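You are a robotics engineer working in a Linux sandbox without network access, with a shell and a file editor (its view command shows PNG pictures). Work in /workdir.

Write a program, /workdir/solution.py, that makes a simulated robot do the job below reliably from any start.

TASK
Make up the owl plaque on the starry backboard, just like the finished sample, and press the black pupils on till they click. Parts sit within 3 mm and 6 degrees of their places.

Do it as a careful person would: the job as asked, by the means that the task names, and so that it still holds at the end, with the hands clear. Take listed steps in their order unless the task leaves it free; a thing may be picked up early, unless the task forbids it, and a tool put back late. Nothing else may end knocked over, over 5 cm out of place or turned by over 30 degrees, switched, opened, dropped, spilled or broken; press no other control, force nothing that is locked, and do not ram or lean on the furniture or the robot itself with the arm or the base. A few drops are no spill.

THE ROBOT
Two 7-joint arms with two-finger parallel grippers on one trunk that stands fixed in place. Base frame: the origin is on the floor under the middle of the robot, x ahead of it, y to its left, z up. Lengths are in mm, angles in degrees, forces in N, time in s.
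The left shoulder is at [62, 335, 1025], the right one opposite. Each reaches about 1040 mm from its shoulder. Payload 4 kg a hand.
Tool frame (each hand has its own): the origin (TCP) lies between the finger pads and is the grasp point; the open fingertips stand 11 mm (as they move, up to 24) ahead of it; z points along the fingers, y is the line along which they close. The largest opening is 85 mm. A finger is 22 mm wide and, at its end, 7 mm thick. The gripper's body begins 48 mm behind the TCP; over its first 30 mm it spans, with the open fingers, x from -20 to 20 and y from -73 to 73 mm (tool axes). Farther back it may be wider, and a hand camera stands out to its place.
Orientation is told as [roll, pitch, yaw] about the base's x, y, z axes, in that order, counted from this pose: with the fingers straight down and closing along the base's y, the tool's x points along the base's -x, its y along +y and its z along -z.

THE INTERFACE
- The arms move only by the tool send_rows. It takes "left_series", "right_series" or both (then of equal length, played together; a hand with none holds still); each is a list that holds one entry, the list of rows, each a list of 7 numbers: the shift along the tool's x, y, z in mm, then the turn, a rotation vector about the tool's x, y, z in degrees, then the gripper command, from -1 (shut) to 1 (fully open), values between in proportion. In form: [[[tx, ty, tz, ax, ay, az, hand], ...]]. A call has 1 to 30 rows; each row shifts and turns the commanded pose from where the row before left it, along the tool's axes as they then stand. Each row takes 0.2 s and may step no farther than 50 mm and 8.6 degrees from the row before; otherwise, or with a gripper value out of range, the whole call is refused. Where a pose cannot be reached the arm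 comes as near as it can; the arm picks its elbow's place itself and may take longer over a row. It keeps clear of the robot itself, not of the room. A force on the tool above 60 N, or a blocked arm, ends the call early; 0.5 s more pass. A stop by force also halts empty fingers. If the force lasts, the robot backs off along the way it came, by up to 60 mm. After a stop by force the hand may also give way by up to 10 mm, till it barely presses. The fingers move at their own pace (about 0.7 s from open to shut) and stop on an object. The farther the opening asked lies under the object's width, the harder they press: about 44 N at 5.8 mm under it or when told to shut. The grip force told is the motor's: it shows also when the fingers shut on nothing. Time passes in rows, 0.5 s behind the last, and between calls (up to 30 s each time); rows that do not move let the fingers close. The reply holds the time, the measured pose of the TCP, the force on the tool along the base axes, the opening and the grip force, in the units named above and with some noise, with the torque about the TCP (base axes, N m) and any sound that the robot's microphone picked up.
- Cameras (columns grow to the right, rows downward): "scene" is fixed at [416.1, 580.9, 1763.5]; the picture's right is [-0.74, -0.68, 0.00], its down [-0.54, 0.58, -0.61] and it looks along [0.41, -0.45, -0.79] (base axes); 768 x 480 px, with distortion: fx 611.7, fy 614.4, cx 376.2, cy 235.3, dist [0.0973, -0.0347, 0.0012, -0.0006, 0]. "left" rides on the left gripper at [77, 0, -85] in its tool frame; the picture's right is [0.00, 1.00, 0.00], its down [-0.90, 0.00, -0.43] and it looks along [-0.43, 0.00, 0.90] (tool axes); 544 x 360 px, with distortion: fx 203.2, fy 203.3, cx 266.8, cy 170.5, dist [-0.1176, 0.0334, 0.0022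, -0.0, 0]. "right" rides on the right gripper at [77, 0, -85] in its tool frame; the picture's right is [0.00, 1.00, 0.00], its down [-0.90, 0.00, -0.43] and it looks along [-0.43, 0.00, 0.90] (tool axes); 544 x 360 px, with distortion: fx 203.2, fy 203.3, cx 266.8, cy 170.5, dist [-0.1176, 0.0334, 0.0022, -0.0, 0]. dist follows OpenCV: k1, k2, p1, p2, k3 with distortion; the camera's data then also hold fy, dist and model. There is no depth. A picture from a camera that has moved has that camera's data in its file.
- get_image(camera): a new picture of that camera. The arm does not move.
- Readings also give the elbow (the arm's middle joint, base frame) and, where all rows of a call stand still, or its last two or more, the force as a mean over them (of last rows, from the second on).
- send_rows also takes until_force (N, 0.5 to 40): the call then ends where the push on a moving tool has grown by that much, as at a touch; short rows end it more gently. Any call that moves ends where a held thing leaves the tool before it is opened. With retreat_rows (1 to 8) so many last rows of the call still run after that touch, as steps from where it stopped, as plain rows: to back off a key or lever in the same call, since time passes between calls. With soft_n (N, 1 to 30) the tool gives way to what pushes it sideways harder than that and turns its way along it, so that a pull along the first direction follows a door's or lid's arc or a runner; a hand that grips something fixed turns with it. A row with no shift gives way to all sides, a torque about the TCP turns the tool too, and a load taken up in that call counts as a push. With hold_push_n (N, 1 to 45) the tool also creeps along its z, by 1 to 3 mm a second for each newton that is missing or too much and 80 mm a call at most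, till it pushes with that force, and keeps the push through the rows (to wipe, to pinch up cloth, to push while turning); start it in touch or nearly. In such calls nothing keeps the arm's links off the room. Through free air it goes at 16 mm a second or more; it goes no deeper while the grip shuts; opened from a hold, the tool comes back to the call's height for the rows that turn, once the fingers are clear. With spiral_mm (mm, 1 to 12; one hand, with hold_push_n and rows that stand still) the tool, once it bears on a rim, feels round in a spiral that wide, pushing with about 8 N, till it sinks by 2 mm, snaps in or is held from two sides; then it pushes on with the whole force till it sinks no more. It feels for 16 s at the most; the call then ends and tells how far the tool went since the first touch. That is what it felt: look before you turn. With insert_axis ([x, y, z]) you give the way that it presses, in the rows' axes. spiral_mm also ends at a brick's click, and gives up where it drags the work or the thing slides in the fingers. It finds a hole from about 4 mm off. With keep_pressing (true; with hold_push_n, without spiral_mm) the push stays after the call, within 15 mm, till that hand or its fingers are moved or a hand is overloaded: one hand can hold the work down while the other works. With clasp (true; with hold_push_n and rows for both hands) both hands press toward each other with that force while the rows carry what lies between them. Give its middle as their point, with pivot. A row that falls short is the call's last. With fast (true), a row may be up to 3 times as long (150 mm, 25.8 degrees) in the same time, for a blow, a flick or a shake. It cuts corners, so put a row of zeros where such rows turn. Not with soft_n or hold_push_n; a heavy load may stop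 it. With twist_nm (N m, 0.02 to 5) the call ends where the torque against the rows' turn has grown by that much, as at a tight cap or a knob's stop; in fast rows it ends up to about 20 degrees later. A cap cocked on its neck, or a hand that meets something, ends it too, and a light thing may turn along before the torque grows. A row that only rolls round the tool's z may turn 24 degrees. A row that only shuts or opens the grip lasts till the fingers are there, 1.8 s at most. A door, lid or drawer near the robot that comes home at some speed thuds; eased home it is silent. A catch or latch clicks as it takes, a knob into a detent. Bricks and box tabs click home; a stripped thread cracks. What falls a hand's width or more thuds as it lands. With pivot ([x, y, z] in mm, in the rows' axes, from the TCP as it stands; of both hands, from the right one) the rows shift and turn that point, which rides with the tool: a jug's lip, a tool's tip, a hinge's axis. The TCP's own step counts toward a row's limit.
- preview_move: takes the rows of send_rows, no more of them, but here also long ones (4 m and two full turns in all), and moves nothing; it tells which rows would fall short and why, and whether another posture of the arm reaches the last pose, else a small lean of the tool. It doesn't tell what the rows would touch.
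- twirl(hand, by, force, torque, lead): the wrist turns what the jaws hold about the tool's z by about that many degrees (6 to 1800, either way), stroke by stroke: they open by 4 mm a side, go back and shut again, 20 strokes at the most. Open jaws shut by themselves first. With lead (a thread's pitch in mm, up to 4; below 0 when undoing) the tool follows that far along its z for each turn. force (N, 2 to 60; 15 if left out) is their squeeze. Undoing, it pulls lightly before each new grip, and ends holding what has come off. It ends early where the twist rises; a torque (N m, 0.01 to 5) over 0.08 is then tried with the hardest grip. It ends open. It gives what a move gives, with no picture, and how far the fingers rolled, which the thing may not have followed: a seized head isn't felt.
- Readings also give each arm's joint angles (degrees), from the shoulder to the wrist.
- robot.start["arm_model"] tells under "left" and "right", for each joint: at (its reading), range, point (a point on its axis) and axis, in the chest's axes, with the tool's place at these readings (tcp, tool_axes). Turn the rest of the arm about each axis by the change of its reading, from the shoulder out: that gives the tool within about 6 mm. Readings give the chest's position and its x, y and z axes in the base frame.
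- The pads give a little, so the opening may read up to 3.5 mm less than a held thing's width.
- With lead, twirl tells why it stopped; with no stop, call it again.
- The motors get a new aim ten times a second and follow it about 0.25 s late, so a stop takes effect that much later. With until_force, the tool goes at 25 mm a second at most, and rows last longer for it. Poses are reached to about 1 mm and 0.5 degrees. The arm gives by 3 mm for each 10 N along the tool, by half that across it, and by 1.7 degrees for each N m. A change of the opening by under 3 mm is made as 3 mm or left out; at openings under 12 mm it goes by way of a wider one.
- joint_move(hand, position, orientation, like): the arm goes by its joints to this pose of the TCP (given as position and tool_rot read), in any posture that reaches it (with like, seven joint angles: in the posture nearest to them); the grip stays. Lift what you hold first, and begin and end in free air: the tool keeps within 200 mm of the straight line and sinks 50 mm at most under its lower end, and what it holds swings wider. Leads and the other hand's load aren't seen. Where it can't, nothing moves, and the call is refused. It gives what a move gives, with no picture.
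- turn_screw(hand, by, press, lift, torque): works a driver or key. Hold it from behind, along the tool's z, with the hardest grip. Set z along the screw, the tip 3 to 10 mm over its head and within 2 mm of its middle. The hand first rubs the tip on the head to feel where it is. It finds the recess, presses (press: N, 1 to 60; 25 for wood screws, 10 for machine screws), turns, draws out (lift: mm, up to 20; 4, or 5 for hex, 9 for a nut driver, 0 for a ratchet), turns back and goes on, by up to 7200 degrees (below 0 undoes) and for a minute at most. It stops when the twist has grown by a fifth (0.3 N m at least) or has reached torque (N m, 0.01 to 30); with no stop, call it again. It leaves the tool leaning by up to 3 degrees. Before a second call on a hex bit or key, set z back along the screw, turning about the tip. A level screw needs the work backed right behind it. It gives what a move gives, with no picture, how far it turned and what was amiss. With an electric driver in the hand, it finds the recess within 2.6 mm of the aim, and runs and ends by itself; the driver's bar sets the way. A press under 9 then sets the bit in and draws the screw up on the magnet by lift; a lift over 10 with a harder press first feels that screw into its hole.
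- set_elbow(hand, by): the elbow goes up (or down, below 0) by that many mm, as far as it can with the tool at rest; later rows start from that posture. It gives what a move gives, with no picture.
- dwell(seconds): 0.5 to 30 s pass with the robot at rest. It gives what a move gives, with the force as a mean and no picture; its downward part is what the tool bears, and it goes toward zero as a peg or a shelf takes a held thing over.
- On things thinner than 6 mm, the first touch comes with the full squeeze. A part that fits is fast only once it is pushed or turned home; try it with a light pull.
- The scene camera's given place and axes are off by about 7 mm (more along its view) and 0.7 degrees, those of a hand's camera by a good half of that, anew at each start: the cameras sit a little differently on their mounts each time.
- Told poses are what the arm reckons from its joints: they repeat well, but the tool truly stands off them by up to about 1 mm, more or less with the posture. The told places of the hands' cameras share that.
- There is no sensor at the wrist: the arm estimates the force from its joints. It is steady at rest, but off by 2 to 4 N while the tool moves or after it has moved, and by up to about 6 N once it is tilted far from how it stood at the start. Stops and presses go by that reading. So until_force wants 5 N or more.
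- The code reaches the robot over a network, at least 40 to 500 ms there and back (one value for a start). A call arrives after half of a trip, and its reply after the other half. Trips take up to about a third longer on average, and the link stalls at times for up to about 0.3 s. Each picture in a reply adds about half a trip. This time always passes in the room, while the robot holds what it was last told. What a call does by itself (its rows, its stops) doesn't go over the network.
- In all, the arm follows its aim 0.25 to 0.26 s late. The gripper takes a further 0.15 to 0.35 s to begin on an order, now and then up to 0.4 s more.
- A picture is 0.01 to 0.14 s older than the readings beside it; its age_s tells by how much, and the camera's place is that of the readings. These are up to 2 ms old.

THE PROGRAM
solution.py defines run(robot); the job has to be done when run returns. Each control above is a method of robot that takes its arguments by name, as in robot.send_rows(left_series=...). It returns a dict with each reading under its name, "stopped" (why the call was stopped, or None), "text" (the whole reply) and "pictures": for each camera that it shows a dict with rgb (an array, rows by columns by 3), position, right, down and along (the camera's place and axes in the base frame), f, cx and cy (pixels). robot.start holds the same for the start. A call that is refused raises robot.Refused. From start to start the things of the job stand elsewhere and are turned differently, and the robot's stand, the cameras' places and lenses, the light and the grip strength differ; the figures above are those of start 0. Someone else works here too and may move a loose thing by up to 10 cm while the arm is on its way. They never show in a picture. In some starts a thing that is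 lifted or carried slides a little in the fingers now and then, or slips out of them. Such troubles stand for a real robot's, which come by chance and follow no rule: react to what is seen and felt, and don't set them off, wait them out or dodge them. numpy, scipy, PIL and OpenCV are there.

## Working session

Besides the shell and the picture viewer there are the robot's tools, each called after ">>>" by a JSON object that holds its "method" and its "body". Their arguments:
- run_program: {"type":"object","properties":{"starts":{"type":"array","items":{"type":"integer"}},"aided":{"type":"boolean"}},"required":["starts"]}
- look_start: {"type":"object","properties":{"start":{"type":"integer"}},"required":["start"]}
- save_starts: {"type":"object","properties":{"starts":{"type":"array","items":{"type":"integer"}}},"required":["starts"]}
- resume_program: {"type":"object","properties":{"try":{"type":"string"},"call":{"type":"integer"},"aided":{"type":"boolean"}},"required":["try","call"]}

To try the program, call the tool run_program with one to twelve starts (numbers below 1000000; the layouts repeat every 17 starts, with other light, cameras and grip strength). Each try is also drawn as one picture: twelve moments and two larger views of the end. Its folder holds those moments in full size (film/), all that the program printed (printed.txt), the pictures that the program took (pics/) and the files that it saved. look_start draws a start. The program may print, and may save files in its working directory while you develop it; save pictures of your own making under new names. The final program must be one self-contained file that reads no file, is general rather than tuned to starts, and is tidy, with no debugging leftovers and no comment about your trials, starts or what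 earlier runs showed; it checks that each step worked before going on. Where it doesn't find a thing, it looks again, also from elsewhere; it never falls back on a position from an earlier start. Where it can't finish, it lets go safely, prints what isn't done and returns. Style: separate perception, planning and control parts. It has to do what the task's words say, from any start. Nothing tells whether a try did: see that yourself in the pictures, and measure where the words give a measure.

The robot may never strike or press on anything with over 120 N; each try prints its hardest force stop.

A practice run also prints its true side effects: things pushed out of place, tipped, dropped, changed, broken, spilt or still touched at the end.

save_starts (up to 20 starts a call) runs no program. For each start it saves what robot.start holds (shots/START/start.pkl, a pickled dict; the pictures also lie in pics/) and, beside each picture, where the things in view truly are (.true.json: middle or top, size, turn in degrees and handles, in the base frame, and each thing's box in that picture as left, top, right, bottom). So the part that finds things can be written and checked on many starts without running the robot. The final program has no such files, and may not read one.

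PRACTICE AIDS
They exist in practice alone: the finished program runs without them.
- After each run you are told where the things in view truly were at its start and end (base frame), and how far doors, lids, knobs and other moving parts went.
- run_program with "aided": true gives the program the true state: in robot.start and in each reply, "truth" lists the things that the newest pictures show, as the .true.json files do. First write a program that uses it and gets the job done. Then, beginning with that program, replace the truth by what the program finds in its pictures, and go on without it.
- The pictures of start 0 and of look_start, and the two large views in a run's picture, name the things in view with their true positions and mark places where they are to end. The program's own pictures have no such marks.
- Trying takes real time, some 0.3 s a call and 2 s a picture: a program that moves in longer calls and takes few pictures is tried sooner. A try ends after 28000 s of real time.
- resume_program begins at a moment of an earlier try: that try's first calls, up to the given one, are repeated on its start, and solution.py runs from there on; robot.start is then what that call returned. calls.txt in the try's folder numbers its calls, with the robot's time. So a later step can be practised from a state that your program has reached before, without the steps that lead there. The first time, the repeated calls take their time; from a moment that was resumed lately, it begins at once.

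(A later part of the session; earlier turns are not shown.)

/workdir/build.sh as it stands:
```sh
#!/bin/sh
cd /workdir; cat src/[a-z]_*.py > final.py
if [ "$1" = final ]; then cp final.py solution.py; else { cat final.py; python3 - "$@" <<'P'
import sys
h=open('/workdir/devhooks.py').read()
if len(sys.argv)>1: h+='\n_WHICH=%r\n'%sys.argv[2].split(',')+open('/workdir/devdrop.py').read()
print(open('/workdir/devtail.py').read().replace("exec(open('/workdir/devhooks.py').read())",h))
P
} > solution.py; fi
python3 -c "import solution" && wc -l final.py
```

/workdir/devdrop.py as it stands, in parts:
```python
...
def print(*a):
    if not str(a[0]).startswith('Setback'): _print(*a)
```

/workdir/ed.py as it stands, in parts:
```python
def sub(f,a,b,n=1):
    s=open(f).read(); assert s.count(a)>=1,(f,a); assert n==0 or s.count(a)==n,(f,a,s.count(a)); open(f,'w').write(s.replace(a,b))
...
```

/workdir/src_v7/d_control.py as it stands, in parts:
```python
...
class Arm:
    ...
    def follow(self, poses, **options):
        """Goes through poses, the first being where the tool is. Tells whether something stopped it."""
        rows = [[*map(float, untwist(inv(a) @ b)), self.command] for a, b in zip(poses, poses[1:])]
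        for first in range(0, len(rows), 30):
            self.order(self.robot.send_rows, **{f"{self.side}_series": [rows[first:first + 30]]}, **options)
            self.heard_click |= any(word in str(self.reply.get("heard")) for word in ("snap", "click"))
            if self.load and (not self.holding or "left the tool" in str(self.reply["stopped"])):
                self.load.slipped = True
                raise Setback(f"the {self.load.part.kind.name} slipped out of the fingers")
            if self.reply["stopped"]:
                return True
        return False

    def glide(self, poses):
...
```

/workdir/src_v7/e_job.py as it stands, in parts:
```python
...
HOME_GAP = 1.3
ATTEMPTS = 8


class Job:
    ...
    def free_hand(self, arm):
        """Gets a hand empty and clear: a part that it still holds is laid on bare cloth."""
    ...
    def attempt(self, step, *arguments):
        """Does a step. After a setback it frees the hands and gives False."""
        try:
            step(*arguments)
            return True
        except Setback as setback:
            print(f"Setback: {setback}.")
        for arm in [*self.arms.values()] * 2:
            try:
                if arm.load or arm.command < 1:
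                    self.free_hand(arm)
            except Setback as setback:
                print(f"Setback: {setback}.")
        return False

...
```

```bash
cd /workdir; python3 - <<'P'
from ed import *
sub(J,'ATTEMPTS = 8\n','ATTEMPTS = 8\nFAULTS = (Setback, ValueError, cv2.error)  # a fit that breaks down on a poor picture is a setback too\n')
sub(J,'''            return True
        except Setback as setback:
            print(f"Setback: {setback}.")''','''            return True
        except FAULTS as setback:
            print(f"Setback: {setback}.")''')
sub(J,'''                    self.free_hand(arm)
            except Setback as setback:''','''                    self.free_hand(arm)
            except FAULTS as setback:''')
P
cat src/b_perception.py
```

```text
# ======================================================================================
# Perception: colour masks, finding and fitting parts, the backboard, calibration
# ======================================================================================

ON_TABLE = (20, 20, 0.5, 0.1, 0.1, 20)
ANYHOW = (20, 20, 8, 12, 12, 20)
STEEP = 50.0
CLOTH_COLOUR = np.float32([205, 177, 81])
SHADING = {"black": (0.1, 2.5), "white": (0.6, 1.6)}


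def disc(radius):
    return cv2.getStructuringElement(cv2.MORPH_ELLIPSE, (2 * radius + 1, 2 * radius + 1))


def hsv(image):
    return cv2.split(cv2.cvtColor(image / 255, cv2.COLOR_RGB2HSV))


def yellowish(image):
    hue, saturation, value = hsv(image)
    return (hue > 34) & (hue < 66) & (saturation > 0.35) & (value > 0.3)


def camera_pose(picture):
    """The camera's pose as the robot tells it."""
    u, _, vt = np.linalg.svd(np.array([picture[axis] for axis in ("right", "down", "along")], float).T)
    pose = np.eye(4)
    pose[:3, :3], pose[:3, 3] = u @ vt, picture["position"]
    return pose


class View:
    """A hand camera's picture, with the tool's pose and opening and the camera's mount on the tool."""

    def __init__(self, picture, tool, mount, opening):
        self.rgb = picture["rgb"]
        self.focal = np.array([picture["f"], picture["fy"]], float)
        self.centre = np.array([picture["cx"], picture["cy"]], float)
        self.dist = np.array(picture["dist"], float)
        self.tool, self.mount, self.opening = tool, mount, opening

    @property
    def camera(self):
        return self.tool @ self.mount

    def project(self, points):
        """The pixels of points. Those far out of the picture keep only their direction."""
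        local = apply(inv(self.camera), points)
        flat = local[..., :2] / np.maximum(local[..., 2:], 1.0)
        beyond = np.maximum(norm(flat, axis=-1, keepdims=True) / 2, 1)
        x, y = np.moveaxis(flat / beyond, -1, 0)
        r2 = x * x + y * y
        k1, k2, p1, p2, k3 = self.dist
        radial = 1 + r2 * (k1 + r2 * (k2 + r2 * k3))
        bent = np.stack([x * radial + 2 * p1 * x * y + p2 * (r2 + 2 * x * x),
                         y * radial + 2 * p2 * x * y + p1 * (r2 + 2 * y * y)], -1)
        return bent * np.minimum(beyond, 10) * self.focal + self.centre

    def on_plane(self, pixels, z):
        """Where the rays through pixels meet a level plane."""
        bent = (np.reshape(pixels, (-1, 1, 2)) - self.centre) / self.focal
        flat = cv2.undistortPointsIter(bent, np.eye(3), self.dist, None, None, (3, 30, 1e-9))[:, 0]
        rays = at_height(flat, 1) @ self.camera[:3, :3].T
        origin = self.camera[:3, 3]
        return origin + rays * ((z - origin[2]) / np.minimum(rays[:, 2], -1e-3))[:, None]

    def sample(self, image, pixels):
        """Interpolated values at a list or a grid of pixels; zero outside the picture."""
        grid = np.float32(pixels if pixels.ndim == 3 else pixels[None])
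        values = cv2.remap(image, grid, None, cv2.INTER_LINEAR)
        return values if pixels.ndim == 3 else values[0]

    def shadow_of(self, solids, pose, margin=0):
        """The pixels that convex solids cover."""
        mask = np.zeros(self.rgb.shape[:2], np.uint8)
        for solid in solids:
            outline = hull(self.project(apply(pose, solid)))
            cv2.fillConvexPoly(mask, np.int32(np.round(outline * 8)), 1, shift=3)
        return cv2.dilate(mask, np.ones((2 * margin + 1, 2 * margin + 1), np.uint8)).astype(np.float32)

    @cached_property
    def unhidden(self):
        """1 where the hand does not hide the scene."""
        solids = hand_solids(self.opening)
        return (1 - self.shadow_of(solids[:2], self.tool, 1)) * (1 - self.shadow_of(solids[2:], self.tool, 4))

    @cached_property
    def blurred(self):
        return cv2.GaussianBlur(self.rgb.astype(np.float32), (0, 0), 0.6)

    @cached_property
    def burnt(self):
        """How surely red, the first channel to do so, has burnt out."""
        return np.clip((self.blurred[..., 0] - 240) / 12, 0, 1)

    @cached_property
    def smooth(self):
        """The blurred picture, balanced so that the cloth has its usual colour.

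        Glare pales the cloth, so blue is only half corrected. Burnt-out red is made up from the rest.
        """
        cloth = self.blurred[yellowish(self.blurred) & (self.blurred.max(axis=2) < 248)]
        gains = CLOTH_COLOUR / (np.median(cloth, axis=0) if len(cloth) > 500 else CLOTH_COLOUR)
        gains[2] = np.sqrt(gains[1] * gains[2])
        red, green, blue = cv2.split(self.blurred * gains)
        return np.dstack([red + self.burnt * np.maximum(1.3 * green - 0.3 * blue - red, 0), green, blue])

    @cached_property
    def masks(self):
        """A mask for each colour; they may overlap. Glare shifts hues, so the cloth's own parts it from brown."""
        hue, saturation, value = hsv(self.smooth)
        yellow = yellowish(self.smooth)
        border = (np.median(np.r_[hue[yellow], 47]) + 25) / 2 + 5 * self.burnt
        palest = 0.55 * np.median(np.r_[saturation[yellow], 0.6])

        def hued(low, high, least):
            return ((hue - low) % 360 < high - low) & (saturation > least) & (value > 0.17)

        dark = (value < 0.6) & (saturation * value < 0.19)
        pale = (value > 0.45) & (saturation < 0.24)
        bleached = pale & (self.burnt > 0.5) & (self.blurred[..., 1] < 238)
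        masks = {"cloth": hued(border, 67, palest), "brown": hued(12, border, 0.24),
                 "green": hued(70, 140, 0.22), "teal": hued(145, 200, 0.2), "blue": hued(200, 255, 0.2),
                 "pink": hued(-50, 16, 0.09) & (value > 0.38) | bleached, "white": pale,
                 "black": dark, "grey": dark & (saturation < 0.3)}
        for colour in ("teal", "black", "grey"):
            masks[colour] = cv2.morphologyEx(np.uint8(masks[colour]), cv2.MORPH_CLOSE, np.ones((5, 5), np.uint8))
        masks["grey"] = cv2.morphologyEx(masks["grey"], cv2.MORPH_OPEN, disc(2))
        return {colour: np.float32(mask) * self.unhidden for colour, mask in masks.items()}

    def behind(self, things):
        """This view, with all that some (kind, pose) cover counted as hidden."""
        view = copy(self)
        for kind, pose in things:
            view.unhidden = view.unhidden * (1 - self.shadow_of(kind.solids, pose, 2))
        return view

    def unexplained(self, things):
        """This view, with the own colour of some (kind, pose), and the shade on them, wiped from the masks."""
        view = copy(self)
        view.masks = dict(self.masks)
        tints = self.smooth / (norm(self.smooth, axis=2, keepdims=True) + 1)
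        for kind, pose in things:
            covered = self.shadow_of(kind.solids, pose, 3)
            own = covered * self.masks[kind.colour] > 0
            if own.any() and kind.colour == "brown":
                own &= norm(tints - np.median(tints[own], axis=0), axis=2) < 0.11
            view.masks[kind.colour] = view.masks[kind.colour] * ~own
            view.masks["black"] = view.masks["black"] * np.maximum(1 - covered, self.masks["grey"])
        return view

    def share_seen(self, kind, pose):
        """The share of a part's top face that the picture would show."""
        return self.sample(self.unhidden, self.project(apply(raised(pose, THICKNESS), kind.footprint))).mean()

    def share_of(self, colour, kind, pose):
        """The share of a part's top face, as far as the picture would show it, that has a colour."""
        pixels = self.project(apply(raised(pose, THICKNESS), kind.footprint))
        return self.sample(self.masks[colour], pixels).sum() / max(self.sample(self.unhidden, pixels).sum(), 1)

    @cached_property
    def stars(self):
        """The middles of small bright dots on blue, to a fraction of a pixel."""
        grey = self.rgb.mean(axis=2)
        glow = np.float32(grey - cv2.medianBlur(np.uint8(grey), 11))
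        soft = cv2.GaussianBlur(glow, (0, 0), 0.8)
        peaks = (soft == cv2.dilate(soft, np.ones((5, 5)))) & (soft > 12)
        peaks[:5] = peaks[-5:] = peaks[:, :5] = peaks[:, -5:] = False
        dy, dx = np.mgrid[-5:6, -5:6]
        core = np.hypot(dx, dy) < 4
        ring = ~core & (np.hypot(dx, dy) < 5.6)
        found = []
        for v, u in zip(*np.nonzero(peaks)):
            window = np.s_[v - 5:v + 6, u - 5:u + 6]
            red, _, blue = self.smooth[v, u]
            if self.masks["blue"][window][ring].mean() < 0.95 or blue < 0.8 * red:
                continue
            if np.abs(glow[window][ring]).max() < 0.35 * glow[v, u]:
                weight = np.clip(glow[window] - 0.15 * glow[v, u], 0, None) * core
                found.append([u + (weight * dx).sum() / weight.sum(), v + (weight * dy).sum() / weight.sum()])
        return np.reshape(found, (-1, 2))


@dataclass
class Sighting:
    """A part's pose as read from pictures, with a score from 0 to 1 for how well it explains them."""
    pose: np.ndarray
    score: float


def by_score(sighting):
    return sighting.score


def match_outline(view, kind, spot, reach, z):
    """Slides and turns a part's outline over the rectified colour mask; gives the best few turns."""
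    cell = np.clip(kind.radius / 22, 0.8, 3.0)
    camera = view.camera[:3, 3]
    flank = (camera[:2] - spot) * THICKNESS / (camera[2] - z)
    ring_cells = int(np.ceil(5 / cell))
    half = int((kind.radius + norm(flank)) / cell) + ring_cells + 2
    span = half + int(reach / cell)
    line = np.arange(-span, span + 1) * cell
    grid = np.broadcast_arrays(spot[0] + line[None], spot[1] + line[:, None], z + THICKNESS)
    pixels = view.project(np.stack(grid, -1))
    colour = view.sample(view.masks[kind.colour], pixels)
    around = 0.5 * (view.sample(view.masks["cloth"] - view.unhidden, pixels) - colour) if z == 0 else -colour
    found = []
    for yaw in np.arange(0, kind.period or 1, np.clip(400 / kind.radius, 4, 12)):
        top, whole = np.zeros((2, 2 * half + 1, 2 * half + 1), np.uint8)
        for piece in kind.pieces:
            outline = piece @ frame(yaw=yaw)[:2, :2].T
            cv2.fillConvexPoly(top, np.int32((outline * 0.96 / cell + half) * 16), 1, shift=4)
            cv2.fillConvexPoly(whole, np.int32((hull(outline, outline + flank) / cell + half) * 16), 1, shift=4)
        ring = cv2.dilate(whole, disc(ring_cells)) - whole
        scores = (cv2.matchTemplate(colour, np.float32(top / top.sum()), cv2.TM_CCORR)
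                  + cv2.matchTemplate(around, np.float32(ring / ring.sum()), cv2.TM_CCORR))
        _, score, _, corner = cv2.minMaxLoc(scores)
        found.append(Sighting(frame(*(spot + (np.array(corner) + half - span) * cell), z, yaw), score))
    scores = np.array([sighting.score for sighting in found])
    peaks = (scores >= np.roll(scores, 1)) & (scores >= np.roll(scores, -1)) & (scores > scores.max() - 0.12)
    return [found[i] for i in np.argsort(-scores) if peaks[i]][:4]


def blob_matches(view, kind, z, near=None):
    """For each blob of a part's colour, or each near a pose, rough sightings of the part lying level at height z."""
    count, _, stats, middles = cv2.connectedComponentsWithStats(np.uint8(view.masks[kind.colour]))
    area = cv2.contourArea(np.float32(hull(*kind.pieces)))
    for label in range(1, count):
        spot, right, below = view.on_plane(middles[label] + np.array([[0, 0], [1, 0], [0, 1]]), z + THICKNESS)
        pixel_area = abs(np.cross(right - spot, below - spot)[2])
        blob_area = stats[label, cv2.CC_STAT_AREA] * pixel_area
        if pixel_area < 9 and 0.35 * area < blob_area < 20 * area and (near is None or gap(frame(*spot), near) < 180):
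            reach = 0.4 * kind.radius + 3 + np.sqrt(max(blob_area - 1.8 * area, 0))
            yield [rough for rough in match_outline(view, kind, spot[:2], reach, z) if rough.score > 0.45]


def detect(view, kind):
    """Sightings of a kind of part lying flat on the cloth, the best first."""
    found = []
    for matches in filter(None, blob_matches(view, kind, 0)):
        fits = [fit([view], kind, rough.pose, reaches=(4, 2.5, 1.5)) for rough in matches]
        tries = [Sighting(fine.pose, rough.score * fine.score) for rough, fine in zip(matches, fits)]
        found.append(max(tries, key=by_score))
    return sorted(found, key=by_score, reverse=True)


def locate(views, kind, near, relief):
    """Sightings, from views of several sides, of a part in any posture, on or against the things of a relief.

    The likeliest comes first. Where outlines are much alike, lying at rest and a pupil's hole speak for one.
    """
    ranked = []
    for (posture, shape), view, z in product(kind.postures, views, (1, 12, 24)):
        for rough in (rough for matches in blob_matches(view, shape, z, near) for rough in matches):
            alone = fit([view], kind, rough.pose @ posture, ANYHOW, rough.pose)
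            free = fit(views, kind, alone.pose, ANYHOW, alone.pose @ inv(posture), (9, 7, 5, 4, 2.5, 1.5))
            base = free.pose @ inv(posture)
            base = levelled(base, np.percentile(relief.at(apply(base, shape.footprint)), 75))
            at_rest = fit(views, kind, base @ posture, axes=base)
            best = at_rest if at_rest.score > free.score - 0.08 else free
            merit = best.score - lean_of(best.pose @ inv(posture)) / 200
            if kind is PUPIL and lean_of(best.pose) > 135:
                merit += 0.15 if shows_hole(views, best.pose) else -1
            ranked.append((merit, best))
    return [sighting for merit, sighting in sorted(ranked, key=by_first, reverse=True) if merit > 0]


def shows_hole(views, pose):
    """Whether the flat back of a pupil at this pose is darker in the middle, as its hole makes it."""
    def brightness(view, radius):
        ring = apply(pose, at_height(oval(0, 0, radius, count=16), 0))
        return view.sample(view.smooth, view.project(ring)).mean(axis=1) + 1

    return np.median([brightness(view, 1.2).mean() / np.percentile(brightness(view, 5.8), 25) for view in views]) < 0.85


def silhouette(view, kind, pose):
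    """Points of a part that are evenly spread round its convex outline in a picture, and the outward normals there."""
    pixels = view.project(apply(pose, kind.skin))
    order = cv2.convexHull(np.float32(pixels), returnPoints=False)[:, 0]
    closed = np.r_[order, order[0]]
    chords = np.diff(pixels[closed], axis=0)
    run = np.r_[0, np.cumsum(norm(chords, axis=1))]
    stations = (np.arange(48) + 0.5) * run[-1] / 48
    points = np.stack([np.interp(stations, run, values) for values in kind.skin[closed].T], 1)
    chords = chords[np.searchsorted(run, stations) - 1]
    return points, np.c_[chords[:, 1], -chords[:, 0]] / norm(chords, axis=1)[:, None]


def expected_edges(view, kind, pose):
    """A part's edge points; in the picture, their outward normals and the width of the flank beyond
    them; and how far each can be trusted. A rounded or steeply leaning part shows by its outline alone."""
    if kind.body is not None or lean_of(pose) > STEEP:
        points, across = silhouette(view, kind, pose)
        return points, across, np.zeros(len(points)), np.ones(len(points))
    points, normals, on_hole = kind.edges
    pixels = view.project(apply(pose, points))
    along = view.project(apply(pose, points + 0.1 * np.cross([0, 0, 1], normals))) - pixels
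    across = np.c_[-along[:, 1], along[:, 0]] / norm(along, axis=1)[:, None]
    flank = ((view.project(apply(pose, points * [1, 1, 0])) - pixels) * across).sum(axis=1)
    trust = np.where(on_hole, 2.0, np.where((flank > 0.3) & (flank < 2.5), 0.15, 1.0))
    return points, across, np.where(on_hole, 0, flank), trust


def find_edges(view, kind, pose, pixels, normals, reach):
    """For each edge point: how far along its normal the face's colour ends (NaN if nowhere)."""
    face = view.project(apply(pose @ frame(z=THICKNESS), kind.footprint))
    face = face[view.sample(view.masks[kind.colour] * view.unhidden, face) > 0.9]
    if len(face) < 5:
        return np.full(len(pixels), np.nan)
    face_colour = np.median(view.sample(view.smooth, face), axis=0)
    offsets = np.arange(-reach - 2.5, reach + 1.6, 0.5)
    profile = view.sample(view.smooth, pixels[:, None] + offsets[None, :, None] * normals[:, None])
    slope = norm(profile[:, 2:] - profile[:, :-2], axis=2)[:, 3:]
    before, here, after = slope[:, :-2], slope[:, 1:-1], slope[:, 2:]
    at = offsets[5:-2]
    inside = profile[:, 1:len(at) + 1]
    shading = SHADING.get(kind.colour, (0.6, 1.7) if lean_of(pose) > STEEP else (0.85, 1.15))
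    shade = np.clip((inside @ face_colour) / (face_colour @ face_colour), *shading)
    likeness = np.exp(-(norm(inside - shade[..., None] * face_colour, axis=2) / 35) ** 2)
    merit = np.where((here >= before) & (here > after) & (here > 6), np.sqrt(np.minimum(here, 40)), 0)
    merit *= likeness * np.exp(-0.5 * (at / reach) ** 2)
    rows, best = np.arange(len(pixels)), merit.argmax(axis=1)
    before, here, after = before[rows, best], here[rows, best], after[rows, best]
    found = at[best] + 0.25 * (before - after) / np.minimum(before - 2 * here + after, -1e-6)
    return np.where(merit[rows, best] > 0.5, found, np.nan)


def match_stars(view, pose, tolerance):
    """The pattern's stars that have a dot in the picture, and those dots."""
    if not len(view.stars):
        return STARS[:0], view.stars
    distances = norm(view.project(apply(pose, STARS))[:, None] - view.stars[None], axis=2)
    paired = distances.min(axis=0) < tolerance
    return STARS[distances.argmin(axis=0)[paired]], view.stars[paired]


def pixel_motion(view, poses, points):
    """Points' pixels at the first pose, and how they move toward each of the other poses."""
    pixels, *moved = (view.project(apply(pose, points)) for pose in poses)
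    return pixels, np.stack(moved, -1) - pixels[..., None]


def edge_terms(view, kind, poses, reach):
    """For each edge point in view: its error in pixels (NaN if it is not found), its trust and its slopes."""
    points, normals, flank, trust = expected_edges(view, kind, poses[0])
    pixels, motion = pixel_motion(view, poses, points)
    offsets = find_edges(view, kind, poses[0], pixels, normals, reach)
    offsets = np.where((flank > 1.5) & (offsets > flank / 2), offsets - flank, offsets)
    seen = np.minimum(*(view.sample(view.unhidden, pixels + out * normals) for out in (-2, 1))) > 0.99
    return np.c_[offsets, trust, np.einsum("ij,ijk->ik", normals, motion)][seen]


def star_terms(view, poses, reach):
    """For each coordinate of the stars in view: its error in pixels and its slopes."""
    stars, dots = match_stars(view, poses[0], reach + 0.5)
    pixels, motion = pixel_motion(view, poses, stars)
    return np.c_[(dots - pixels).ravel(), motion.reshape(-1, 6)]


def fit(views, kind, start, spread=ON_TABLE, axes=None, reaches=(6, 4, 2.5, 1.5)):
    """Refines a pose by the part's edges (and the backboard's stars), sought within ever fewer pixels.

    spread tells how far the pose may differ from start, along and about the given axes.
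    A seventh unknown is how far blur shifts all edges outward.
    """
    axes = start if axes is None else axes
    stiffness = 1 / np.r_[spread, 0.25] ** 2
    state, score, nudge = np.zeros(7), 0.0, 0.01

    def posed(step):
        return axes @ twist(step) @ inv(axes) @ start

    for reach in reaches:
        poses = [posed(state), *(posed(state + nudge * unit) for unit in np.eye(7)[:6])]
        seen = np.vstack([edge_terms(view, kind, poses, reach) for view in views])
        edges = seen[np.isfinite(seen[:, 0])]
        if len(edges) < 8:
            return Sighting(posed(state), 0.0)
        errors, trust = edges[:, 0] - state[6], edges[:, 1]
        jacobian = np.c_[edges[:, 2:] / nudge, np.ones(len(edges))]
        weights = trust * min(1, 30 * len(views) / trust.sum()) / 0.35 ** 2
        if kind is BOARD:
            stars = np.vstack([star_terms(view, poses, reach) for view in views])
            errors = np.r_[errors, stars[:, 0]]
            jacobian = np.vstack([jacobian, np.c_[stars[:, 1:] / nudge, np.zeros(len(stars))]])
            weights = np.r_[weights / 2, np.full(len(stars), 1 / 0.15 ** 2)]
        step = np.zeros(7)
        for scale in np.array([1, 0.5, 0.3, 0.25]) * reach:
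            robust = weights / (1 + ((errors - jacobian @ step) / scale) ** 2)
            step = np.linalg.solve(jacobian.T @ (robust[:, None] * jacobian) + np.diag(stiffness),
                                   jacobian.T @ (robust * errors) - stiffness * state)
        state = state + step
        agrees = np.abs(errors - jacobian @ step)[:len(edges)] < 0.8
        score = trust[agrees].sum() / seen[:, 1].sum()
    return Sighting(posed(state), score)


def recognise_board(view):
    """The backboard's pose from its pattern of stars alone, or None."""
    if len(view.stars) < 6:
        return None
    dots = view.on_plane(view.stars, THICKNESS) @ [1, 1j, 0]
    stars = STARS @ [1, 1j, 0]
    nearness = np.zeros((480, 480), np.float32)
    nearness[np.int32(np.round(2 * stars.imag + 240)), np.int32(np.round(2 * stars.real + 240))] = 1
    nearness = np.exp(-(cv2.distanceTransform(np.uint8(nearness == 0), cv2.DIST_L2, 5) / 3) ** 2)
    first, second = np.nonzero(~np.eye(len(stars), dtype=bool))
    best_votes, best = 0, None
    for i in range(min(len(dots), 20)):
        j = np.argsort(np.abs(dots - dots[i]))[2 * len(dots) // 3]
        turns = (stars[second] - stars[first]) / (dots[j] - dots[i])
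        fitting = np.abs(np.abs(turns) - 1) < 0.12
        mapped = stars[first[fitting], None] + turns[fitting, None] * (dots - dots[i])
        rows, columns = (np.int32(np.clip(2 * part + 240.5, 0, 479)) for part in (mapped.imag, mapped.real))
        votes = nearness[rows, columns].sum(axis=1)
        if len(votes) and votes.max() > best_votes:
            best_votes, best = votes.max(), mapped[votes.argmax()]
    if best_votes < max(5, 0.4 * len(dots)):
        return None
    distances = np.abs(best[:, None] - stars[None])
    paired = distances.min(axis=1) < 2
    points, pixels = STARS[distances.argmin(axis=1)[paired]], view.stars[paired]
    turn, shift = np.polyfit(points @ [1, 1j, 0], dots[paired], 1)
    solved = least_squares(lambda p: (view.project(apply(frame(*p), points)) - pixels).ravel(),
                           [shift.real, shift.imag, 0, np.degrees(np.angle(turn))], loss="soft_l1")
    return frame(*solved.x)


def calibrate(views, boards):
    """A camera's true mount, the backboard's pose and the misfit in pixels, from views of the stars."""
    mount = views[0].mount
    pairs = [match_stars(view, board, 2.5) for view, board in zip(views, boards)]

    def errors(p):
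        board = frame(p[6], p[7], 0, p[8])
        for view in views:
            view.mount = mount @ twist(p[:6])
        misses = [(view.project(apply(board, stars)) - dots).ravel() for view, (stars, dots) in zip(views, pairs)]
        return np.concatenate([*misses, p[:3] / 10, p[3:6] / 0.15])

    solved = least_squares(errors, [0] * 6 + [*boards[0][:2, 3], yaw_of(boards[0])], loss="soft_l1")
    misfit = np.sqrt(np.mean(errors(solved.x) ** 2))
    return views[0].mount, frame(*solved.x[6:8], 0, solved.x[8]), misfit


class Raster:
    """Values on a grid over the table."""
    ORIGIN, EXTENT = np.array([250.0, -760.0]), np.array([840.0, 1520.0])

    def __init__(self, cell, values=None):
        self.cell = cell
        self.values = np.zeros(np.int32(self.EXTENT / cell)[::-1], np.float32) if values is None else np.float32(values)

    def centres(self):
        rows, columns = np.indices(self.values.shape)
        return self.ORIGIN + np.stack([columns, rows], -1) * self.cell

    def at(self, points):
        index = np.int32((points[..., :2] - self.ORIGIN) / self.cell + 0.5)
        index = np.clip(index, 0, np.array(self.values.shape[::-1]) - 1)
        return self.values[index[..., 1], index[..., 0]]

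    def paint(self, outline, value):
        corners = np.int32((outline[:, :2] - self.ORIGIN) / self.cell * 16)
        cv2.fillConvexPoly(self.values, corners, float(value), shift=4)

    def spots_over(self, value):
        """A coarse grid of the points with more than a value."""
        return self.centres()[::3, ::3][self.values[::3, ::3] > value]

    def grown(self, margin):
        return Raster(self.cell, cv2.dilate(self.values, disc(round(margin / self.cell))))


def map_clutter(views, known):
    """Maps where the cloth is bare, and how high the other things on it may stand at the most.

    Space is free where some view sees the cloth, or a known (kind, pose), through it. What is left
    counts as filled if it is in view and grows out of a covered patch of the table.
    """
    grid = Raster(8.0)
    centres = grid.centres()
    clear = [np.maximum.reduce([view.masks["cloth"], *[view.shadow_of(kind.solids, pose, 4) * view.unhidden
                                                       for kind, pose in known]]) for view in views]
    clear = [cv2.medianBlur(mask, 3) for mask in clear]

    def witnesses(masks, z):
        points = np.dstack([centres, np.full(centres.shape[:2], z)])
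        return sum(view.sample(mask, view.project(points)) > 0.9 for view, mask in zip(views, masks))

    _, labels, stats, _ = cv2.connectedComponentsWithStats(np.uint8(witnesses(clear, 0) > 0), connectivity=4)
    bare = labels == 1 + np.argmax(stats[1:, cv2.CC_STAT_AREA])
    grid.paint(hull(centres[bare]), 1)
    filled = covered = (cv2.erode(grid.values, disc(3)) > 0) & ~bare
    overhang = cv2.dilate(np.uint8(covered), disc(2)) > 0
    heights = np.where(covered, 10.0, 0.0)
    for z in np.arange(10.0, 210, 10):
        filled = (cv2.dilate(np.uint8(filled), disc(1)) > 0) & overhang & (witnesses(clear, z) == 0)
        heights[filled & (witnesses([view.unhidden for view in views], z) > 0)] = z + 10
    return Raster(grid.cell, bare), Raster(grid.cell, heights)


def agreed_sightings(views, kind):
    """Sightings of a kind, scored by how well all views of the same spot agree; the best first."""
    seen = [detect(view, kind) for view in views]
    scored = []
    for candidate in sorted((s for some in seen for s in some), key=by_score, reverse=True):
        if any(gap(candidate.pose, other.pose) < 20 for other in scored):
            continue
        votes = []
        for view, some in zip(views, seen):
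            if view.share_seen(kind, candidate.pose) > 0.9:
                weight = norm(view.camera[:3, 3] - candidate.pose[:3, 3]) ** -6
                votes.append((max([s.score for s in some if gap(s.pose, candidate.pose) < 20], default=0), weight))
        if votes:
            scores, weights = np.transpose(votes)
            scored.append(Sighting(levelled(candidate.pose, 0), np.average(scores, weights=weights)))
    return sorted(scored, key=by_score, reverse=True)
```

```bash
cd /workdir; cat src/c_planning.py
```

```text
# ======================================================================================
# Planning: what lies where, what the arms reach, which grip to take and which way to go
# ======================================================================================

WORK_RADIUS = 1000.0
TIP_CLEARANCE = 1.3
OPEN_EXTRA = (16.0, 10.0, 5.0)
RELEASE_EXTRA = 6.0
SHALLOW_PINCH = 6.5
LEAST_ENGAGEMENT = 6.0
LOOK_HEIGHT = 55.0
TILT_COSTS = {0: 0.0, 8: 0.3, 16: 1.1, 24: 2.6, 30: 4.0, -8: 0.8, -16: 2.5}
REGRIP_COST = 3.0
RELEASE_LEANS = [*product((0, -16, 16, 33, 50, 66), (0,)), *product((0, 25), (-45, -22, 22, 45))]
AIM_ERROR = 0.8
CATCH_RADIUS = 1.0
PUSH_OPENINGS = {WING: 13, BODY: 20, HEART: 16, BEAK: 11, EYE: 16}


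@dataclass(eq=False)
class Part:
    """A loose part."""
    kind: Kind
    pose: np.ndarray

    @property
    def askew(self):
        """Whether it lies otherwise than flat and upright on the cloth."""
        return self.pose[2, 3] > 2.5 or lean_of(self.pose) > 6


class Scene:
    """What is known of the table: the loose parts, the places whose parts are on their pegs, the parts
    that have left the pose they were last seen in, and the tool poses of grips that have failed."""

    def __init__(self):
        self.board = None
        self.loose = []
        self.seated = []
        self.lost = []
        self.botched = []
        self.bare = Raster(8.0)
        self.clutter = Raster(8.0)

    def goal(self, place):
        return self.board @ place.pose

    def plaque(self):
        """Each seated part as (kind, pose)."""
        return [(place.kind, self.goal(place)) for place in self.seated]

    def things(self, without=None):
        """Each known thing as (kind, pose)."""
        board = [] if self.board is None else [(BOARD, self.board)]
        return board + self.plaque() + [(part.kind, part.pose) for part in self.loose if part is not without]

    def relief(self, margin, without=None):
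        """The height of the known things, widened by a margin."""
        solids = [apply(pose, solid) for kind, pose in self.things(without)
                  for solid in kind.solids + [at_height(*peg) for peg in kind.pegs]]
        raster = Raster(1.0)
        for corners in sorted(solids, key=lambda corners: corners[:, 2].max()):
            raster.paint(hull(corners[:, :2]), corners[:, 2].max())
        return raster.grown(margin)

    def on_table(self, pose):
        cloth = hull(self.bare.centres()[self.bare.values > 0])
        return norm(pose[:2, 3]) < WORK_RADIUS and depth_in(cloth, [pose[:2, 3]])[0] > 0

    def is_free(self, pose):
        return self.on_table(pose) and self.relief(2).at(pose[:3, 3]) == 0

    def bears(self, kind, pose, relief):
        """Whether a part can rest at a pose: on the table, on low things, neither sunk in them nor afloat."""
        points = apply(pose, np.vstack([kind.skin, kind.footprint]))
        known, clutter = relief.at(points), self.clutter.at(points)
        sunk = np.percentile(points[:, 2] - known, 20) < -3
        afloat = (points[:, 2] - np.maximum(known, clutter)).min() > 5
        return not (sunk or afloat) and np.median(clutter) <= 30 and self.on_table(pose)

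    def lose(self, part):
        self.loose.remove(part)
        self.lost.append(part)

    def unseat(self, place):
        self.seated.remove(place)
        self.lost.append(Part(place.kind, self.goal(place)))

    def sits_at(self, place, pose):
        """Whether a part at this pose is on the pegs of a place, though maybe not all the way down."""
        offset = inv(self.goal(place)) @ pose
        turned = abs(wrap(yaw_of(offset), place.kind.period)) if place.kind.period else 0
        return (norm(offset[:2, 3]) < 2.5 and turned < 5 and -4 < offset[2, 3] < place.peg_length - 1.5
                and lean_of(offset) < 9)

    def add(self, kind, pose):
        """Enters a part that was missing, as seated if it has come to lie on its pegs."""
        for place in self.open_places():
            if place.kind is kind and self.sits_at(place, pose):
                self.seated.append(place)
                return
        part = Part(kind, pose)
        self.loose.append(part if part.askew else Part(kind, levelled(pose, 0)))

    def open_places(self):
        """The empty places that can be filled now."""
        names = {place.name for place in self.seated}
        return [place for place in PLACES if place not in self.seated and names.issuperset(place.needs)]

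    def room(self, without=None):
        """How far the bare cloth stretches all round each point."""
        free = (self.bare.values > 0) & (self.relief(4, without).at(self.bare.centres()) == 0)
        return Raster(self.bare.cell, cv2.distanceTransform(np.uint8(free), cv2.DIST_L2, 5) * self.bare.cell)

    def parts(self, kind):
        return [part for part in self.loose if part.kind is kind]

    def missing(self, kind):
        """How many parts of a kind are neither seated nor known to lie somewhere."""
        return sum(place.kind is kind and place not in self.seated for place in PLACES) - len(self.parts(kind))


class Reach:
    """What one arm reaches in comfort, judged by where its wrist comes to lie. slack widens the limits."""
    UPPER_ARM, FOREARM, HAND = 420.7, 314.4, 309.5
    STRETCHED = 729.0

    def __init__(self, shoulder, slack=0.0):
        self.shoulder, self.slack = shoulder, slack

    def to_wrist(self, tool):
        return tool[:3, 3] - self.HAND * tool[:3, 2] - self.shoulder

    def bearing(self, position):
        return np.degrees(np.arctan2(position[1] - self.shoulder[1], position[0] - self.shoulder[0]))

    def winding(self, tool):
        """How far the hand is turned from having its camera on the far side."""
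        return wrap(heading_and_tilt(tool)[0] - self.bearing(tool[:3, 3]))

    def strain(self, tool):
        """A cost for an awkward pose; infinite for one out of reach."""
        wrist = self.to_wrist(tool)
        length, winding = norm(wrist), abs(self.winding(tool))
        if not 300 - self.slack < length < 718 + self.slack or winding > 140 + self.slack:
            return np.inf
        droop = np.arccos((length ** 2 + self.FOREARM ** 2 - self.UPPER_ARM ** 2) / (2 * length * self.FOREARM))
        pitch = np.arcsin(wrist[2] / length) - droop
        forearm = np.r_[wrist[:2] / norm(wrist[:2]) * np.cos(pitch), np.sin(pitch)]
        bend = np.degrees(np.arccos(forearm @ tool[:3, 2]))
        if not 26 - self.slack < bend < 110 + self.slack:
            return np.inf
        return ((max(length - 660, 0) / 55) ** 2 + (max(400 - length, 0) / 80) ** 2
                + (max(42 - bend, 0) / 12) ** 2 + (winding / 140) ** 4)

    def headroom(self, tool):
        """How far the tool can rise straight up."""
        wrist = self.to_wrist(tool)
        return max(np.sqrt(max(self.STRETCHED ** 2 - wrist[:2] @ wrist[:2], 0)) - wrist[2], 0)

    def working_strain(self, tool):
        """The strain of a pose that the hand also has to rise from."""
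        return self.strain(tool) if self.headroom(tool) > LOOK_HEIGHT - 3 * self.slack else np.inf


def cloud(xs, ys, zs, spacing):
    lines = [np.linspace(low, high, 2 + int((high - low) / spacing)) for low, high in (xs, ys)]
    return np.stack(np.meshgrid(*lines, zs), -1).reshape(-1, 3)


HAND_BODY = np.vstack([cloud((-20, 20), (-73, 73), (-48,), 10), cloud((-45, 45), (-75, 75), (-78,), 14),
                       cloud((45, 100), (-35, 35), (-66, -100), 12), cloud((-48, 48), (-48, 48), (-130, -190), 16)])
WRIST = cloud((-70, 70), (-70, 70), np.arange(-380, -200, 20), 14)


@lru_cache(maxsize=512)
def hand_cloud(opening, closing_to=None):
    """Points on the underside of the hand; with closing_to, also on the pads' way there."""
    half, tip = opening / 2, fingertip(opening)
    inner = half if closing_to is None else closing_to / 2
    across = (-PAD_HALF_WIDTH, PAD_HALF_WIDTH)
    finger = np.vstack([cloud(across, (inner, half + PAD_THICKNESS), (fingertip(2 * inner), tip - 6), 3),
                        cloud(across, (half, half + 13), (tip - 16, tip - 28), 4),
                        cloud((-18, 18), (half, half + 30), (tip - 42,), 6)])
    return np.vstack([finger, finger * [1, -1, 1], HAND_BODY])


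def intrusion(raster, tool, points):
    """How deep points of the tool dip into a height map; negative if they stay over it."""
    world = apply(tool, points)
    return (raster.at(world) - world[:, 2]).max()


@dataclass(eq=False)
class Hold:
    """One way for one arm to hold a part: the tool's pose in the part's frame."""
    side: str
    width: float
    tool: np.ndarray
    cost: float


def holds_for(grips, sides):
    """Each grip, either way round, at each tilt. A tilted pad grips near its lower corner."""
    for side, grip, turn, tilt in product(sides, grips, (90, -90), TILT_COSTS):
        tool = tool_pose((0, 0, 0), grip.angle + turn, tilt)
        low_side = -1 if tilt >= 0 else 1
        inset = min(PAD_HALF_WIDTH, 1.7 / np.tan(np.radians(abs(tilt) + 1e-3)))
        middle = frame(grip.x, grip.y, grip.height + TIP_CLEARANCE, grip.angle + turn)
        corner = apply(tool, (low_side * PAD_HALF_WIDTH, 0, fingertip(grip.width - 1)))
        tool[:3, 3] = apply(middle, (low_side * inset, 0, 0)) - corner
        yield Hold(side, grip.width, tool, grip.cost + TILT_COSTS[tilt])


def bite(tips, skin):
    """How pads that end at a pose would close on a part's skin: the tool's pose, the width, and a cost
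    that grows where they meet it aslant, not opposite each other, off its middle or only with their rims."""
    points = apply(inv(tips), skin)
    inset = np.minimum(PAD_HALF_WIDTH - np.abs(points[:, 0]), -points[:, 2])
    touched, well_in = points[inset > 0], points[inset > 2.5]
    if len(well_in) < 4 or not 6 < np.ptp(touched[:, 1]) < 77:
        return tips, 0.0, np.inf
    low, high = touched[:, 1].min(), touched[:, 1].max()
    slant = max(well_in[:, 1].min() - low, high - well_in[:, 1].max()) / 2.5
    near, far = (touched[np.abs(touched[:, 1] - end) < 0.8][:, ::2] for end in (low, high))
    skew = norm(np.max([near.min(axis=0) - far.max(axis=0), far.min(axis=0) - near.max(axis=0), (0, 0)], axis=0))
    depth = min(-near[:, 1].min(), -far[:, 1].min())
    cost = (25 * slant ** 2 + 3 * slant + 15 * skew / (high - low) + abs(points[:, 0].mean()) / 12
            + 0.6 * max(7 - depth, 0))
    tool = tips @ frame(0, (low + high) / 2, -fingertip(high - low - 1))
    return tool, high - low, cost if slant < 0.7 and skew < 0.4 * (high - low) else np.inf


@lru_cache
def leaning(tilt, roll):
    """The tool at the origin, leaning forward by tilt and sideways by roll."""
    return tool_pose((0, 0, 0), 0, tilt) @ twist([0, 0, 0, roll, 0, 0])


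def flattest_release(kind, hold):
    """The lean of the tool that leaves a held part nearest to level, and a cost for what is left.

    A part that stays steep has to rest on the cloth when it is let go, or it may fall back on its flank.
    """
    upness = np.array([leaning(*lean)[2, :3] for lean in RELEASE_LEANS]) @ hold.tool[2, :3]
    left = np.degrees(np.arccos(np.clip(upness if kind is PUPIL else np.abs(upness), -1, 1)))
    costs = left / 12 + np.abs(RELEASE_LEANS).sum(axis=1) / 50
    lean, cost = leaning(*RELEASE_LEANS[costs.argmin()]), costs.min()
    if left[costs.argmin()] > 30:
        fingers = apply(lean, hand_cloud(round(hold.width + RELEASE_EXTRA)))
        cost += max(apply(lean @ inv(hold.tool), kind.skin)[:, 2].min() - fingers[:, 2].min(), 0) / 2
    return lean, cost


def alike_poses(kind, pose):
    """The poses in which a part looks the same."""
    return [pose @ frame(yaw=yaw) for yaw in np.arange(0, 360, kind.period or 15)]


def next_aim(misses):
    """The offset from a seat that is likeliest to catch the pegs, once the part has missed them at others."""
    spots = np.array(list(product(np.linspace(-2.4, 2.4, 25), repeat=2)))
    chance = np.exp(-0.5 * (norm(spots, axis=1) / AIM_ERROR) ** 2)
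    for miss in misses:
        chance *= 1 - 0.9 * np.exp(-(norm(spots - miss, axis=1) / CATCH_RADIUS) ** 4)
    catches = norm(spots[:, None] - spots[None], axis=2) < 0.7 * CATCH_RADIUS
    return spots[np.argmax(catches @ chance)]


@dataclass
class Seat:
    """The pose that a held part is to end in, and how far over it the fingers have to let go."""
    place: Place
    pose: np.ndarray
    release: float


@dataclass
class Transfer:
    """A planned pick. A part that needs a second grip has a pose to stop over in; a rescue only lays it flat."""
    part: Part
    hold: Hold
    opening: float
    cost: float
    stopover: np.ndarray = None
    rescue: bool = False


def by_cost(transfer):
    return transfer.cost


class Planner:
    """Chooses grips and ways for the scene as it is known now, leaving out the part in question."""

    def __init__(self, scene, reaches, part=None):
        self.scene, self.reaches, self.part = scene, reaches, part

    @cached_property
    def close_relief(self):
        return self.scene.relief(1, self.part)

    @cached_property
    def wide_relief(self):
        return self.scene.relief(4, self.part)

    @cached_property
    def clutter(self):
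        return self.scene.clutter.grown(8)

    @cached_property
    def room(self):
        return self.scene.room(self.part)

    def clutter_cost(self, tool, points):
        depth = intrusion(self.clutter, tool, points)
        return 0.0 if depth < 0 else 2 + min(depth, 100) / 25

    def pick_cost(self, hold, pose):
        """The cost of taking a part that lies at pose, and the opening to do it with."""
        tool = pose @ hold.tool
        strain = self.reaches[hold.side].working_strain(tool)
        if strain < np.inf:
            strain += sum(1.5 for tried in self.scene.botched
                          if gap(tool, tried) < 8 and abs(tool[:3, 1] @ tried[:3, 1]) > 0.93)
            reliefs = self.wide_relief, self.close_relief, self.close_relief
            for squeeze, (extra, relief) in enumerate(zip(OPEN_EXTRA, reliefs)):
                opening = min(hold.width + extra, FULL_OPENING)
                points = hand_cloud(opening, hold.width)
                if intrusion(relief, tool, points) < 0:
                    return strain + 1.5 * squeeze ** 2 + self.clutter_cost(tool, points), opening
        return np.inf, FULL_OPENING

    def release_height(self, hold, pose):
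        """How far over pose the part has to be let go, for the fingers to miss its neighbours."""
        points = hand_cloud(min(hold.width + RELEASE_EXTRA, FULL_OPENING), hold.width)
        depth = intrusion(self.close_relief, pose @ hold.tool, points)
        return depth + TIP_CLEARANCE if depth > 0.3 else 0.0

    def seat_cost(self, hold, place, pose):
        tool = pose @ hold.tool
        strain = self.reaches[hold.side].working_strain(tool)
        if strain == np.inf:
            return np.inf
        height = self.release_height(hold, pose)
        if height > 0 and place.peg_length - height < LEAST_ENGAGEMENT:
            return np.inf
        return strain + height / 4 + self.clutter_cost(tool, HAND_BODY)

    def best_seat(self, hold, place):
        """The cost of seating a part held this way, and which of its alike poses to aim for."""
        poses = alike_poses(place.kind, self.scene.goal(place))
        return min(((self.seat_cost(hold, place, pose), pose) for pose in poses), key=by_first)

    def transfer(self, place, favoured):
        """The cheapest way to bring the part to a place, or None. favoured(hold) prices a change of plan."""
        if self.part.askew:
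            return self.rescue(favoured)
        kind = self.part.kind
        seats, known, picks = {}, {}, []
        for hold in holds_for(kind.grips, self.reaches):
            key = hold if kind.period else (hold.side, hold.cost)
            if key not in known:
                known[key] = self.best_seat(hold, place)[0]
            seats[hold] = known[key]
            cost, opening = self.pick_cost(hold, self.part.pose)
            picks.append(Transfer(self.part, hold, opening, cost + hold.cost + favoured(hold)))
        best = min((replace(pick, cost=pick.cost + seats[pick.hold]) for pick in picks), key=by_cost)
        firsts = {pick.hold: pick for pick in sorted(picks, key=by_cost)[:6]}
        seconds = sorted(seats, key=lambda hold: seats[hold] + hold.cost)[:6]
        seconds = {hold: seats[hold] + hold.cost + REGRIP_COST for hold in seconds}
        if min(map(by_cost, picks)) + min(seconds.values()) < best.cost:
            cost, hold, stopover = self.stopover({hold: pick.cost for hold, pick in firsts.items()}, seconds)
            if cost < best.cost:
                best = replace(firsts[hold], cost=cost, stopover=stopover)
        if best.cost < np.inf:
            return best
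        return self.rescue(favoured) if min(map(by_cost, picks)) == np.inf else None

    def pinches(self):
        """Holds all over the part, upright or square to it, shallow or as deep as the things round it allow."""
        pose = self.part.pose
        skin = apply(pose, self.part.kind.skin)
        bases = [np.eye(4), pose] if 6 < lean_of(pose) < STEEP else [np.eye(4)]
        depths = (np.inf, SHALLOW_PINCH) if lean_of(pose) > STEEP else (np.inf,)
        for base, heading, tilt in product(bases, np.arange(0, 180, 7.5), (0, -16, 16)):
            axes = base @ tool_pose((0, 0, 0), heading, tilt)
            x, _, z = apply(inv(axes), skin).T
            for middle, depth, extra in product(np.linspace(x.min(), x.max(), 11)[1:-1], depths, OPEN_EXTRA[1:]):
                between_pads = z[np.abs(x - middle) < PAD_HALF_WIDTH]
                tips = axes @ frame(middle, 0, min(between_pads.max(), between_pads.min() + depth))
                tool, width, _ = bite(tips, skin)
                if width:
                    blocked = intrusion(self.close_relief, tool, hand_cloud(round(width + extra), round(width)))
                    tool, width, cost = bite(raised(tips, max(blocked + TIP_CLEARANCE, 0)), skin)
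                    for side, turn in product(self.reaches, (0, 180)) if cost < np.inf else ():
                        yield Hold(side, width, inv(pose) @ tool @ frame(yaw=turn), cost + abs(tilt) / 30)

    def rescue(self, favoured):
        """The cheapest way to take a part that lies awkwardly and lay it flatter on the cloth, or None."""
        priced = [(hold.cost + flattest_release(self.part.kind, hold)[1], hold) for hold in self.pinches()]
        best = None
        for price, hold in sorted(priced, key=by_first):
            if best is not None and price > best.cost:
                break
            cost, opening = self.pick_cost(hold, self.part.pose)
            cost += price + favoured(hold)
            if cost < (np.inf if best is None else best.cost):
                best = Transfer(self.part, hold, opening, cost, rescue=True)
        return best

    def landing(self, hold):
        """The tool's poses, upright and leaning, to let a rescued part go in, just over a free spot; or None."""
        kind, reach = self.part.kind, self.reaches[hold.side]
        skin = apply(inv(hold.tool), kind.skin)
        points = np.vstack([hand_cloud(hold.width + RELEASE_EXTRA), skin])
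        stances = [frame(*-apply(lean, skin).mean(axis=0)[:2], TIP_CLEARANCE - apply(lean, points)[:, 2].min()) @ lean
                   for lean in (leaning(0, 0), flattest_release(kind, hold)[0])]
        options = []
        for spot, winding in product(self.room.spots_over(kind.radius + 12), range(-120, 121, 30)):
            tools = [frame(*spot, 0, reach.bearing(spot) + winding) @ stance for stance in stances]
            far_out = max(spot[0] - 550, 0) + gap(tools[0], self.part.pose)
            cramped = max(kind.radius + 35 - self.room.at(spot), 0)
            options.append((sum(map(reach.working_strain, tools)) + far_out / 200 + cramped / 8, tools))
        for cost, tools in sorted(options, key=by_first):
            if cost < np.inf and all(intrusion(raster, tool, np.vstack([points, WRIST])) < 0
                                     for tool in tools for raster in (self.wide_relief, self.clutter)):
                return tools
        return None

    def push(self, place):
        """The easiest way to set the fingertips on a seated part, on both sides of its pegs."""
        kind = place.kind
        grip = Grip(0, 0, 90 if kind is BEAK else 0, PUSH_OPENINGS.get(kind, 0), height=kind.height)
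        pose = self.scene.goal(place)

        def cost(hold):
            tool, points = pose @ hold.tool, hand_cloud(hold.width)
            blocked = max(intrusion(self.close_relief, tool, points), 0)
            return hold.cost + self.reaches[hold.side].working_strain(tool) + blocked + self.clutter_cost(tool, points)

        return min(holds_for([grip], self.reaches), key=cost)

    def stopover(self, firsts, seconds):
        """A free pose on the table where one of the first holds can hand the part to one of the second.

        Both map holds to their costs. It gives the whole cost, the first hold and the pose.
        """
        spots = self.room.spots_over(20)
        detours = norm(spots - self.part.pose[:2, 3], axis=1) + norm(spots - self.scene.board[:2, 3], axis=1)
        options = []
        for index, yaw in product(np.argsort(detours + np.maximum(spots[:, 0] - 550, 0))[:200], range(0, 360, 30)):
            pose = frame(*spots[index], 0, yaw)
            margin = self.room.at(apply(pose, self.part.kind.footprint)).min()
            if margin > 12:
                options.append((detours[index] / 1000 + max(30 - margin, 0) / 12, pose))
        priced = []
        for cost, pose in sorted(options, key=by_first)[:600]:
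            costs = [{h: price + self.reaches[h.side].working_strain(pose @ h.tool) for h, price in holds.items()}
                     for holds in (firsts, seconds)]
            first, second = (min(prices, key=prices.get) for prices in costs)
            priced.append((cost + costs[0][first] + costs[1][second], cost, first, second, pose))
        best = (np.inf, None, None)
        for _, cost, first, second, pose in sorted(priced, key=by_first)[:40]:
            cost += firsts[first] + seconds[second] + sum(self.pick_cost(h, pose)[0] for h in (first, second))
            if cost < best[0]:
                best = (cost, first, pose)
        return best

    def route(self, side, start, goal, turn, points):
        """The upper corners of the lowest clear way from start to goal, for a tool made of points.

        Where a straight way would overstretch the arm, it bends toward the robot.
        """
        reach = self.reaches[side]
        allowed = max(-5, *(intrusion(self.clutter, end, points) + 5 for end in (start, goal)))
        longest = max(reach.STRETCHED, *(norm(reach.to_wrist(end)) for end in (start, goal))) + 2
        obstacles = Raster(1.0, np.maximum(self.wide_relief.values, THICKNESS))
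        lowest = min(start[2, 3], goal[2, 3])
        ways = []
        for bend, floor in product((0, 80, 160), np.arange(lowest, max(lowest + 1, 270), 4)):
            first, last = (raised(end, np.clip(floor - end[2, 3], 0, reach.headroom(end))) for end in (start, goal))
            middle = frame(-bend) @ blend(first, last, turn, 0.5)
            tools = between(first, middle, turn / 2, 6, 3) + between(middle, last, turn / 2, 6, 3)
            if max(norm(reach.to_wrist(tool)) for tool in tools) > longest and ways:
                continue
            worst = max(max(intrusion(obstacles, tool, points) + 7, norm(reach.to_wrist(tool)) - longest,
                            (intrusion(self.clutter, tool, points) - allowed) / 10) for tool in tools)
            ways.append((worst, [first, middle, last] if bend else [first, last]))
            if worst <= 0:
                break
        return min(ways, key=by_first)[1]

    def viewpoint(self, side, target, winding, height):
        """A pose from which the hand's camera sees a target, drawn toward the shoulder till it is in reach."""
        reach = self.reaches[side]
        bearing = reach.bearing(target)
        for back, tilt in product(range(0, 400, 15), (0, 12, 24) if abs(winding) < 50 else (0,)):
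            under = apply(frame(*target[:2], 0, bearing), (-back, 0, 0))
            tool = tool_pose(under + [0, 0, height], bearing + winding, tilt)
            tool[:2, 3] -= tool[:2, 0] * 45 + tool[:2, 2] * height
            while intrusion(self.clutter, tool, hand_cloud(FULL_OPENING)) > -15:
                tool = raised(tool, 20)
            if reach.strain(tool) < 1.5:
                return tool
        return None


def other_turning(start, goal, turn):
    """The rotation vector that is left between two poses, once the heading has changed by turn."""
    return untwist(inv(frame(yaw=turn) @ start) @ goal)[3:]


def blend(start, goal, turn, share):
    """The pose a share of the way from start to goal, the heading changing by turn."""
    pose = frame(yaw=share * turn) @ start @ twist([0, 0, 0, *(share * other_turning(start, goal, turn))])
    pose[:3, 3] = (1 - share) * start[:3, 3] + share * goal[:3, 3]
    return pose


def between(start, goal, turn, shift_step, turn_step):
    """Poses from start to goal, in steps no longer than those given."""
    shift, turning = norm(goal[:3, 3] - start[:3, 3]), abs(turn) + norm(other_turning(start, goal, turn))
    count = int(max(shift / shift_step, turning / turn_step)) + 1
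    return [blend(start, goal, turn, share) for share in np.linspace(0, 1, count + 1)]
```

```bash
cd /workdir; cp -r src src_v8; ./build.sh final; awk 'length>120' solution.py | wc -l; python3 -m pyflakes solution.py 2>&1 | head; grep -nE "open\(|pickle|truth|import " solution.py; timeout 500 python3 mock.py 5 slip1,move2,slide4,onboard6,board9,onboard11 2>&1 | tail -15
```

```text
2153 final.py
0
python3.13: No module named pyflakes
6:from collections import Counter
7:from copy import copy
8:from dataclasses import dataclass, field, replace
9:from functools import cached_property, lru_cache, partial
10:from itertools import product
12:import cv2
13:import numpy as np
14:from numpy.linalg import inv, norm
15:from scipy.optimize import least_squares
16:from scipy.spatial.transform import Rotation
13 things
  MOCK drop wing [587.  368.6   8.1] -158 lean 15
Setback: the wing slipped out of the fingers.
  MOCK move wing
Setback: the fingers met something over the wing.
  MOCK slide wing
  MOCK drop head [612.3 -12.5  20.8] -58 lean 24
Setback: the head slipped out of the fingers.
  MOCK board
  MOCK drop heart [515.1  45.9  27.8] -59 lean 14
Setback: the heart slipped out of the fingers.
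The owl plaque is complete.
```

```bash
cd /workdir; cmp solution.py final.py && echo same; tail -12 solution.py; md5sum solution.py
```

```text
same


def run(robot):
    job = Job(robot)
    if any(job.attempt(job.prepare) for _ in range(3)):
        job.assemble()
        if not job.attempt(job.inspect):
            job.assemble()
    for arm in job.arms.values():
        job.attempt(job.rest, arm)
    undone = [place.name for place in PLACES if place not in job.home]
    print(f"Not done: {', '.join(undone)}." if undone else "The owl plaque is complete.")
a6db83851e16d377cd39bb81665835c5  solution.py
```

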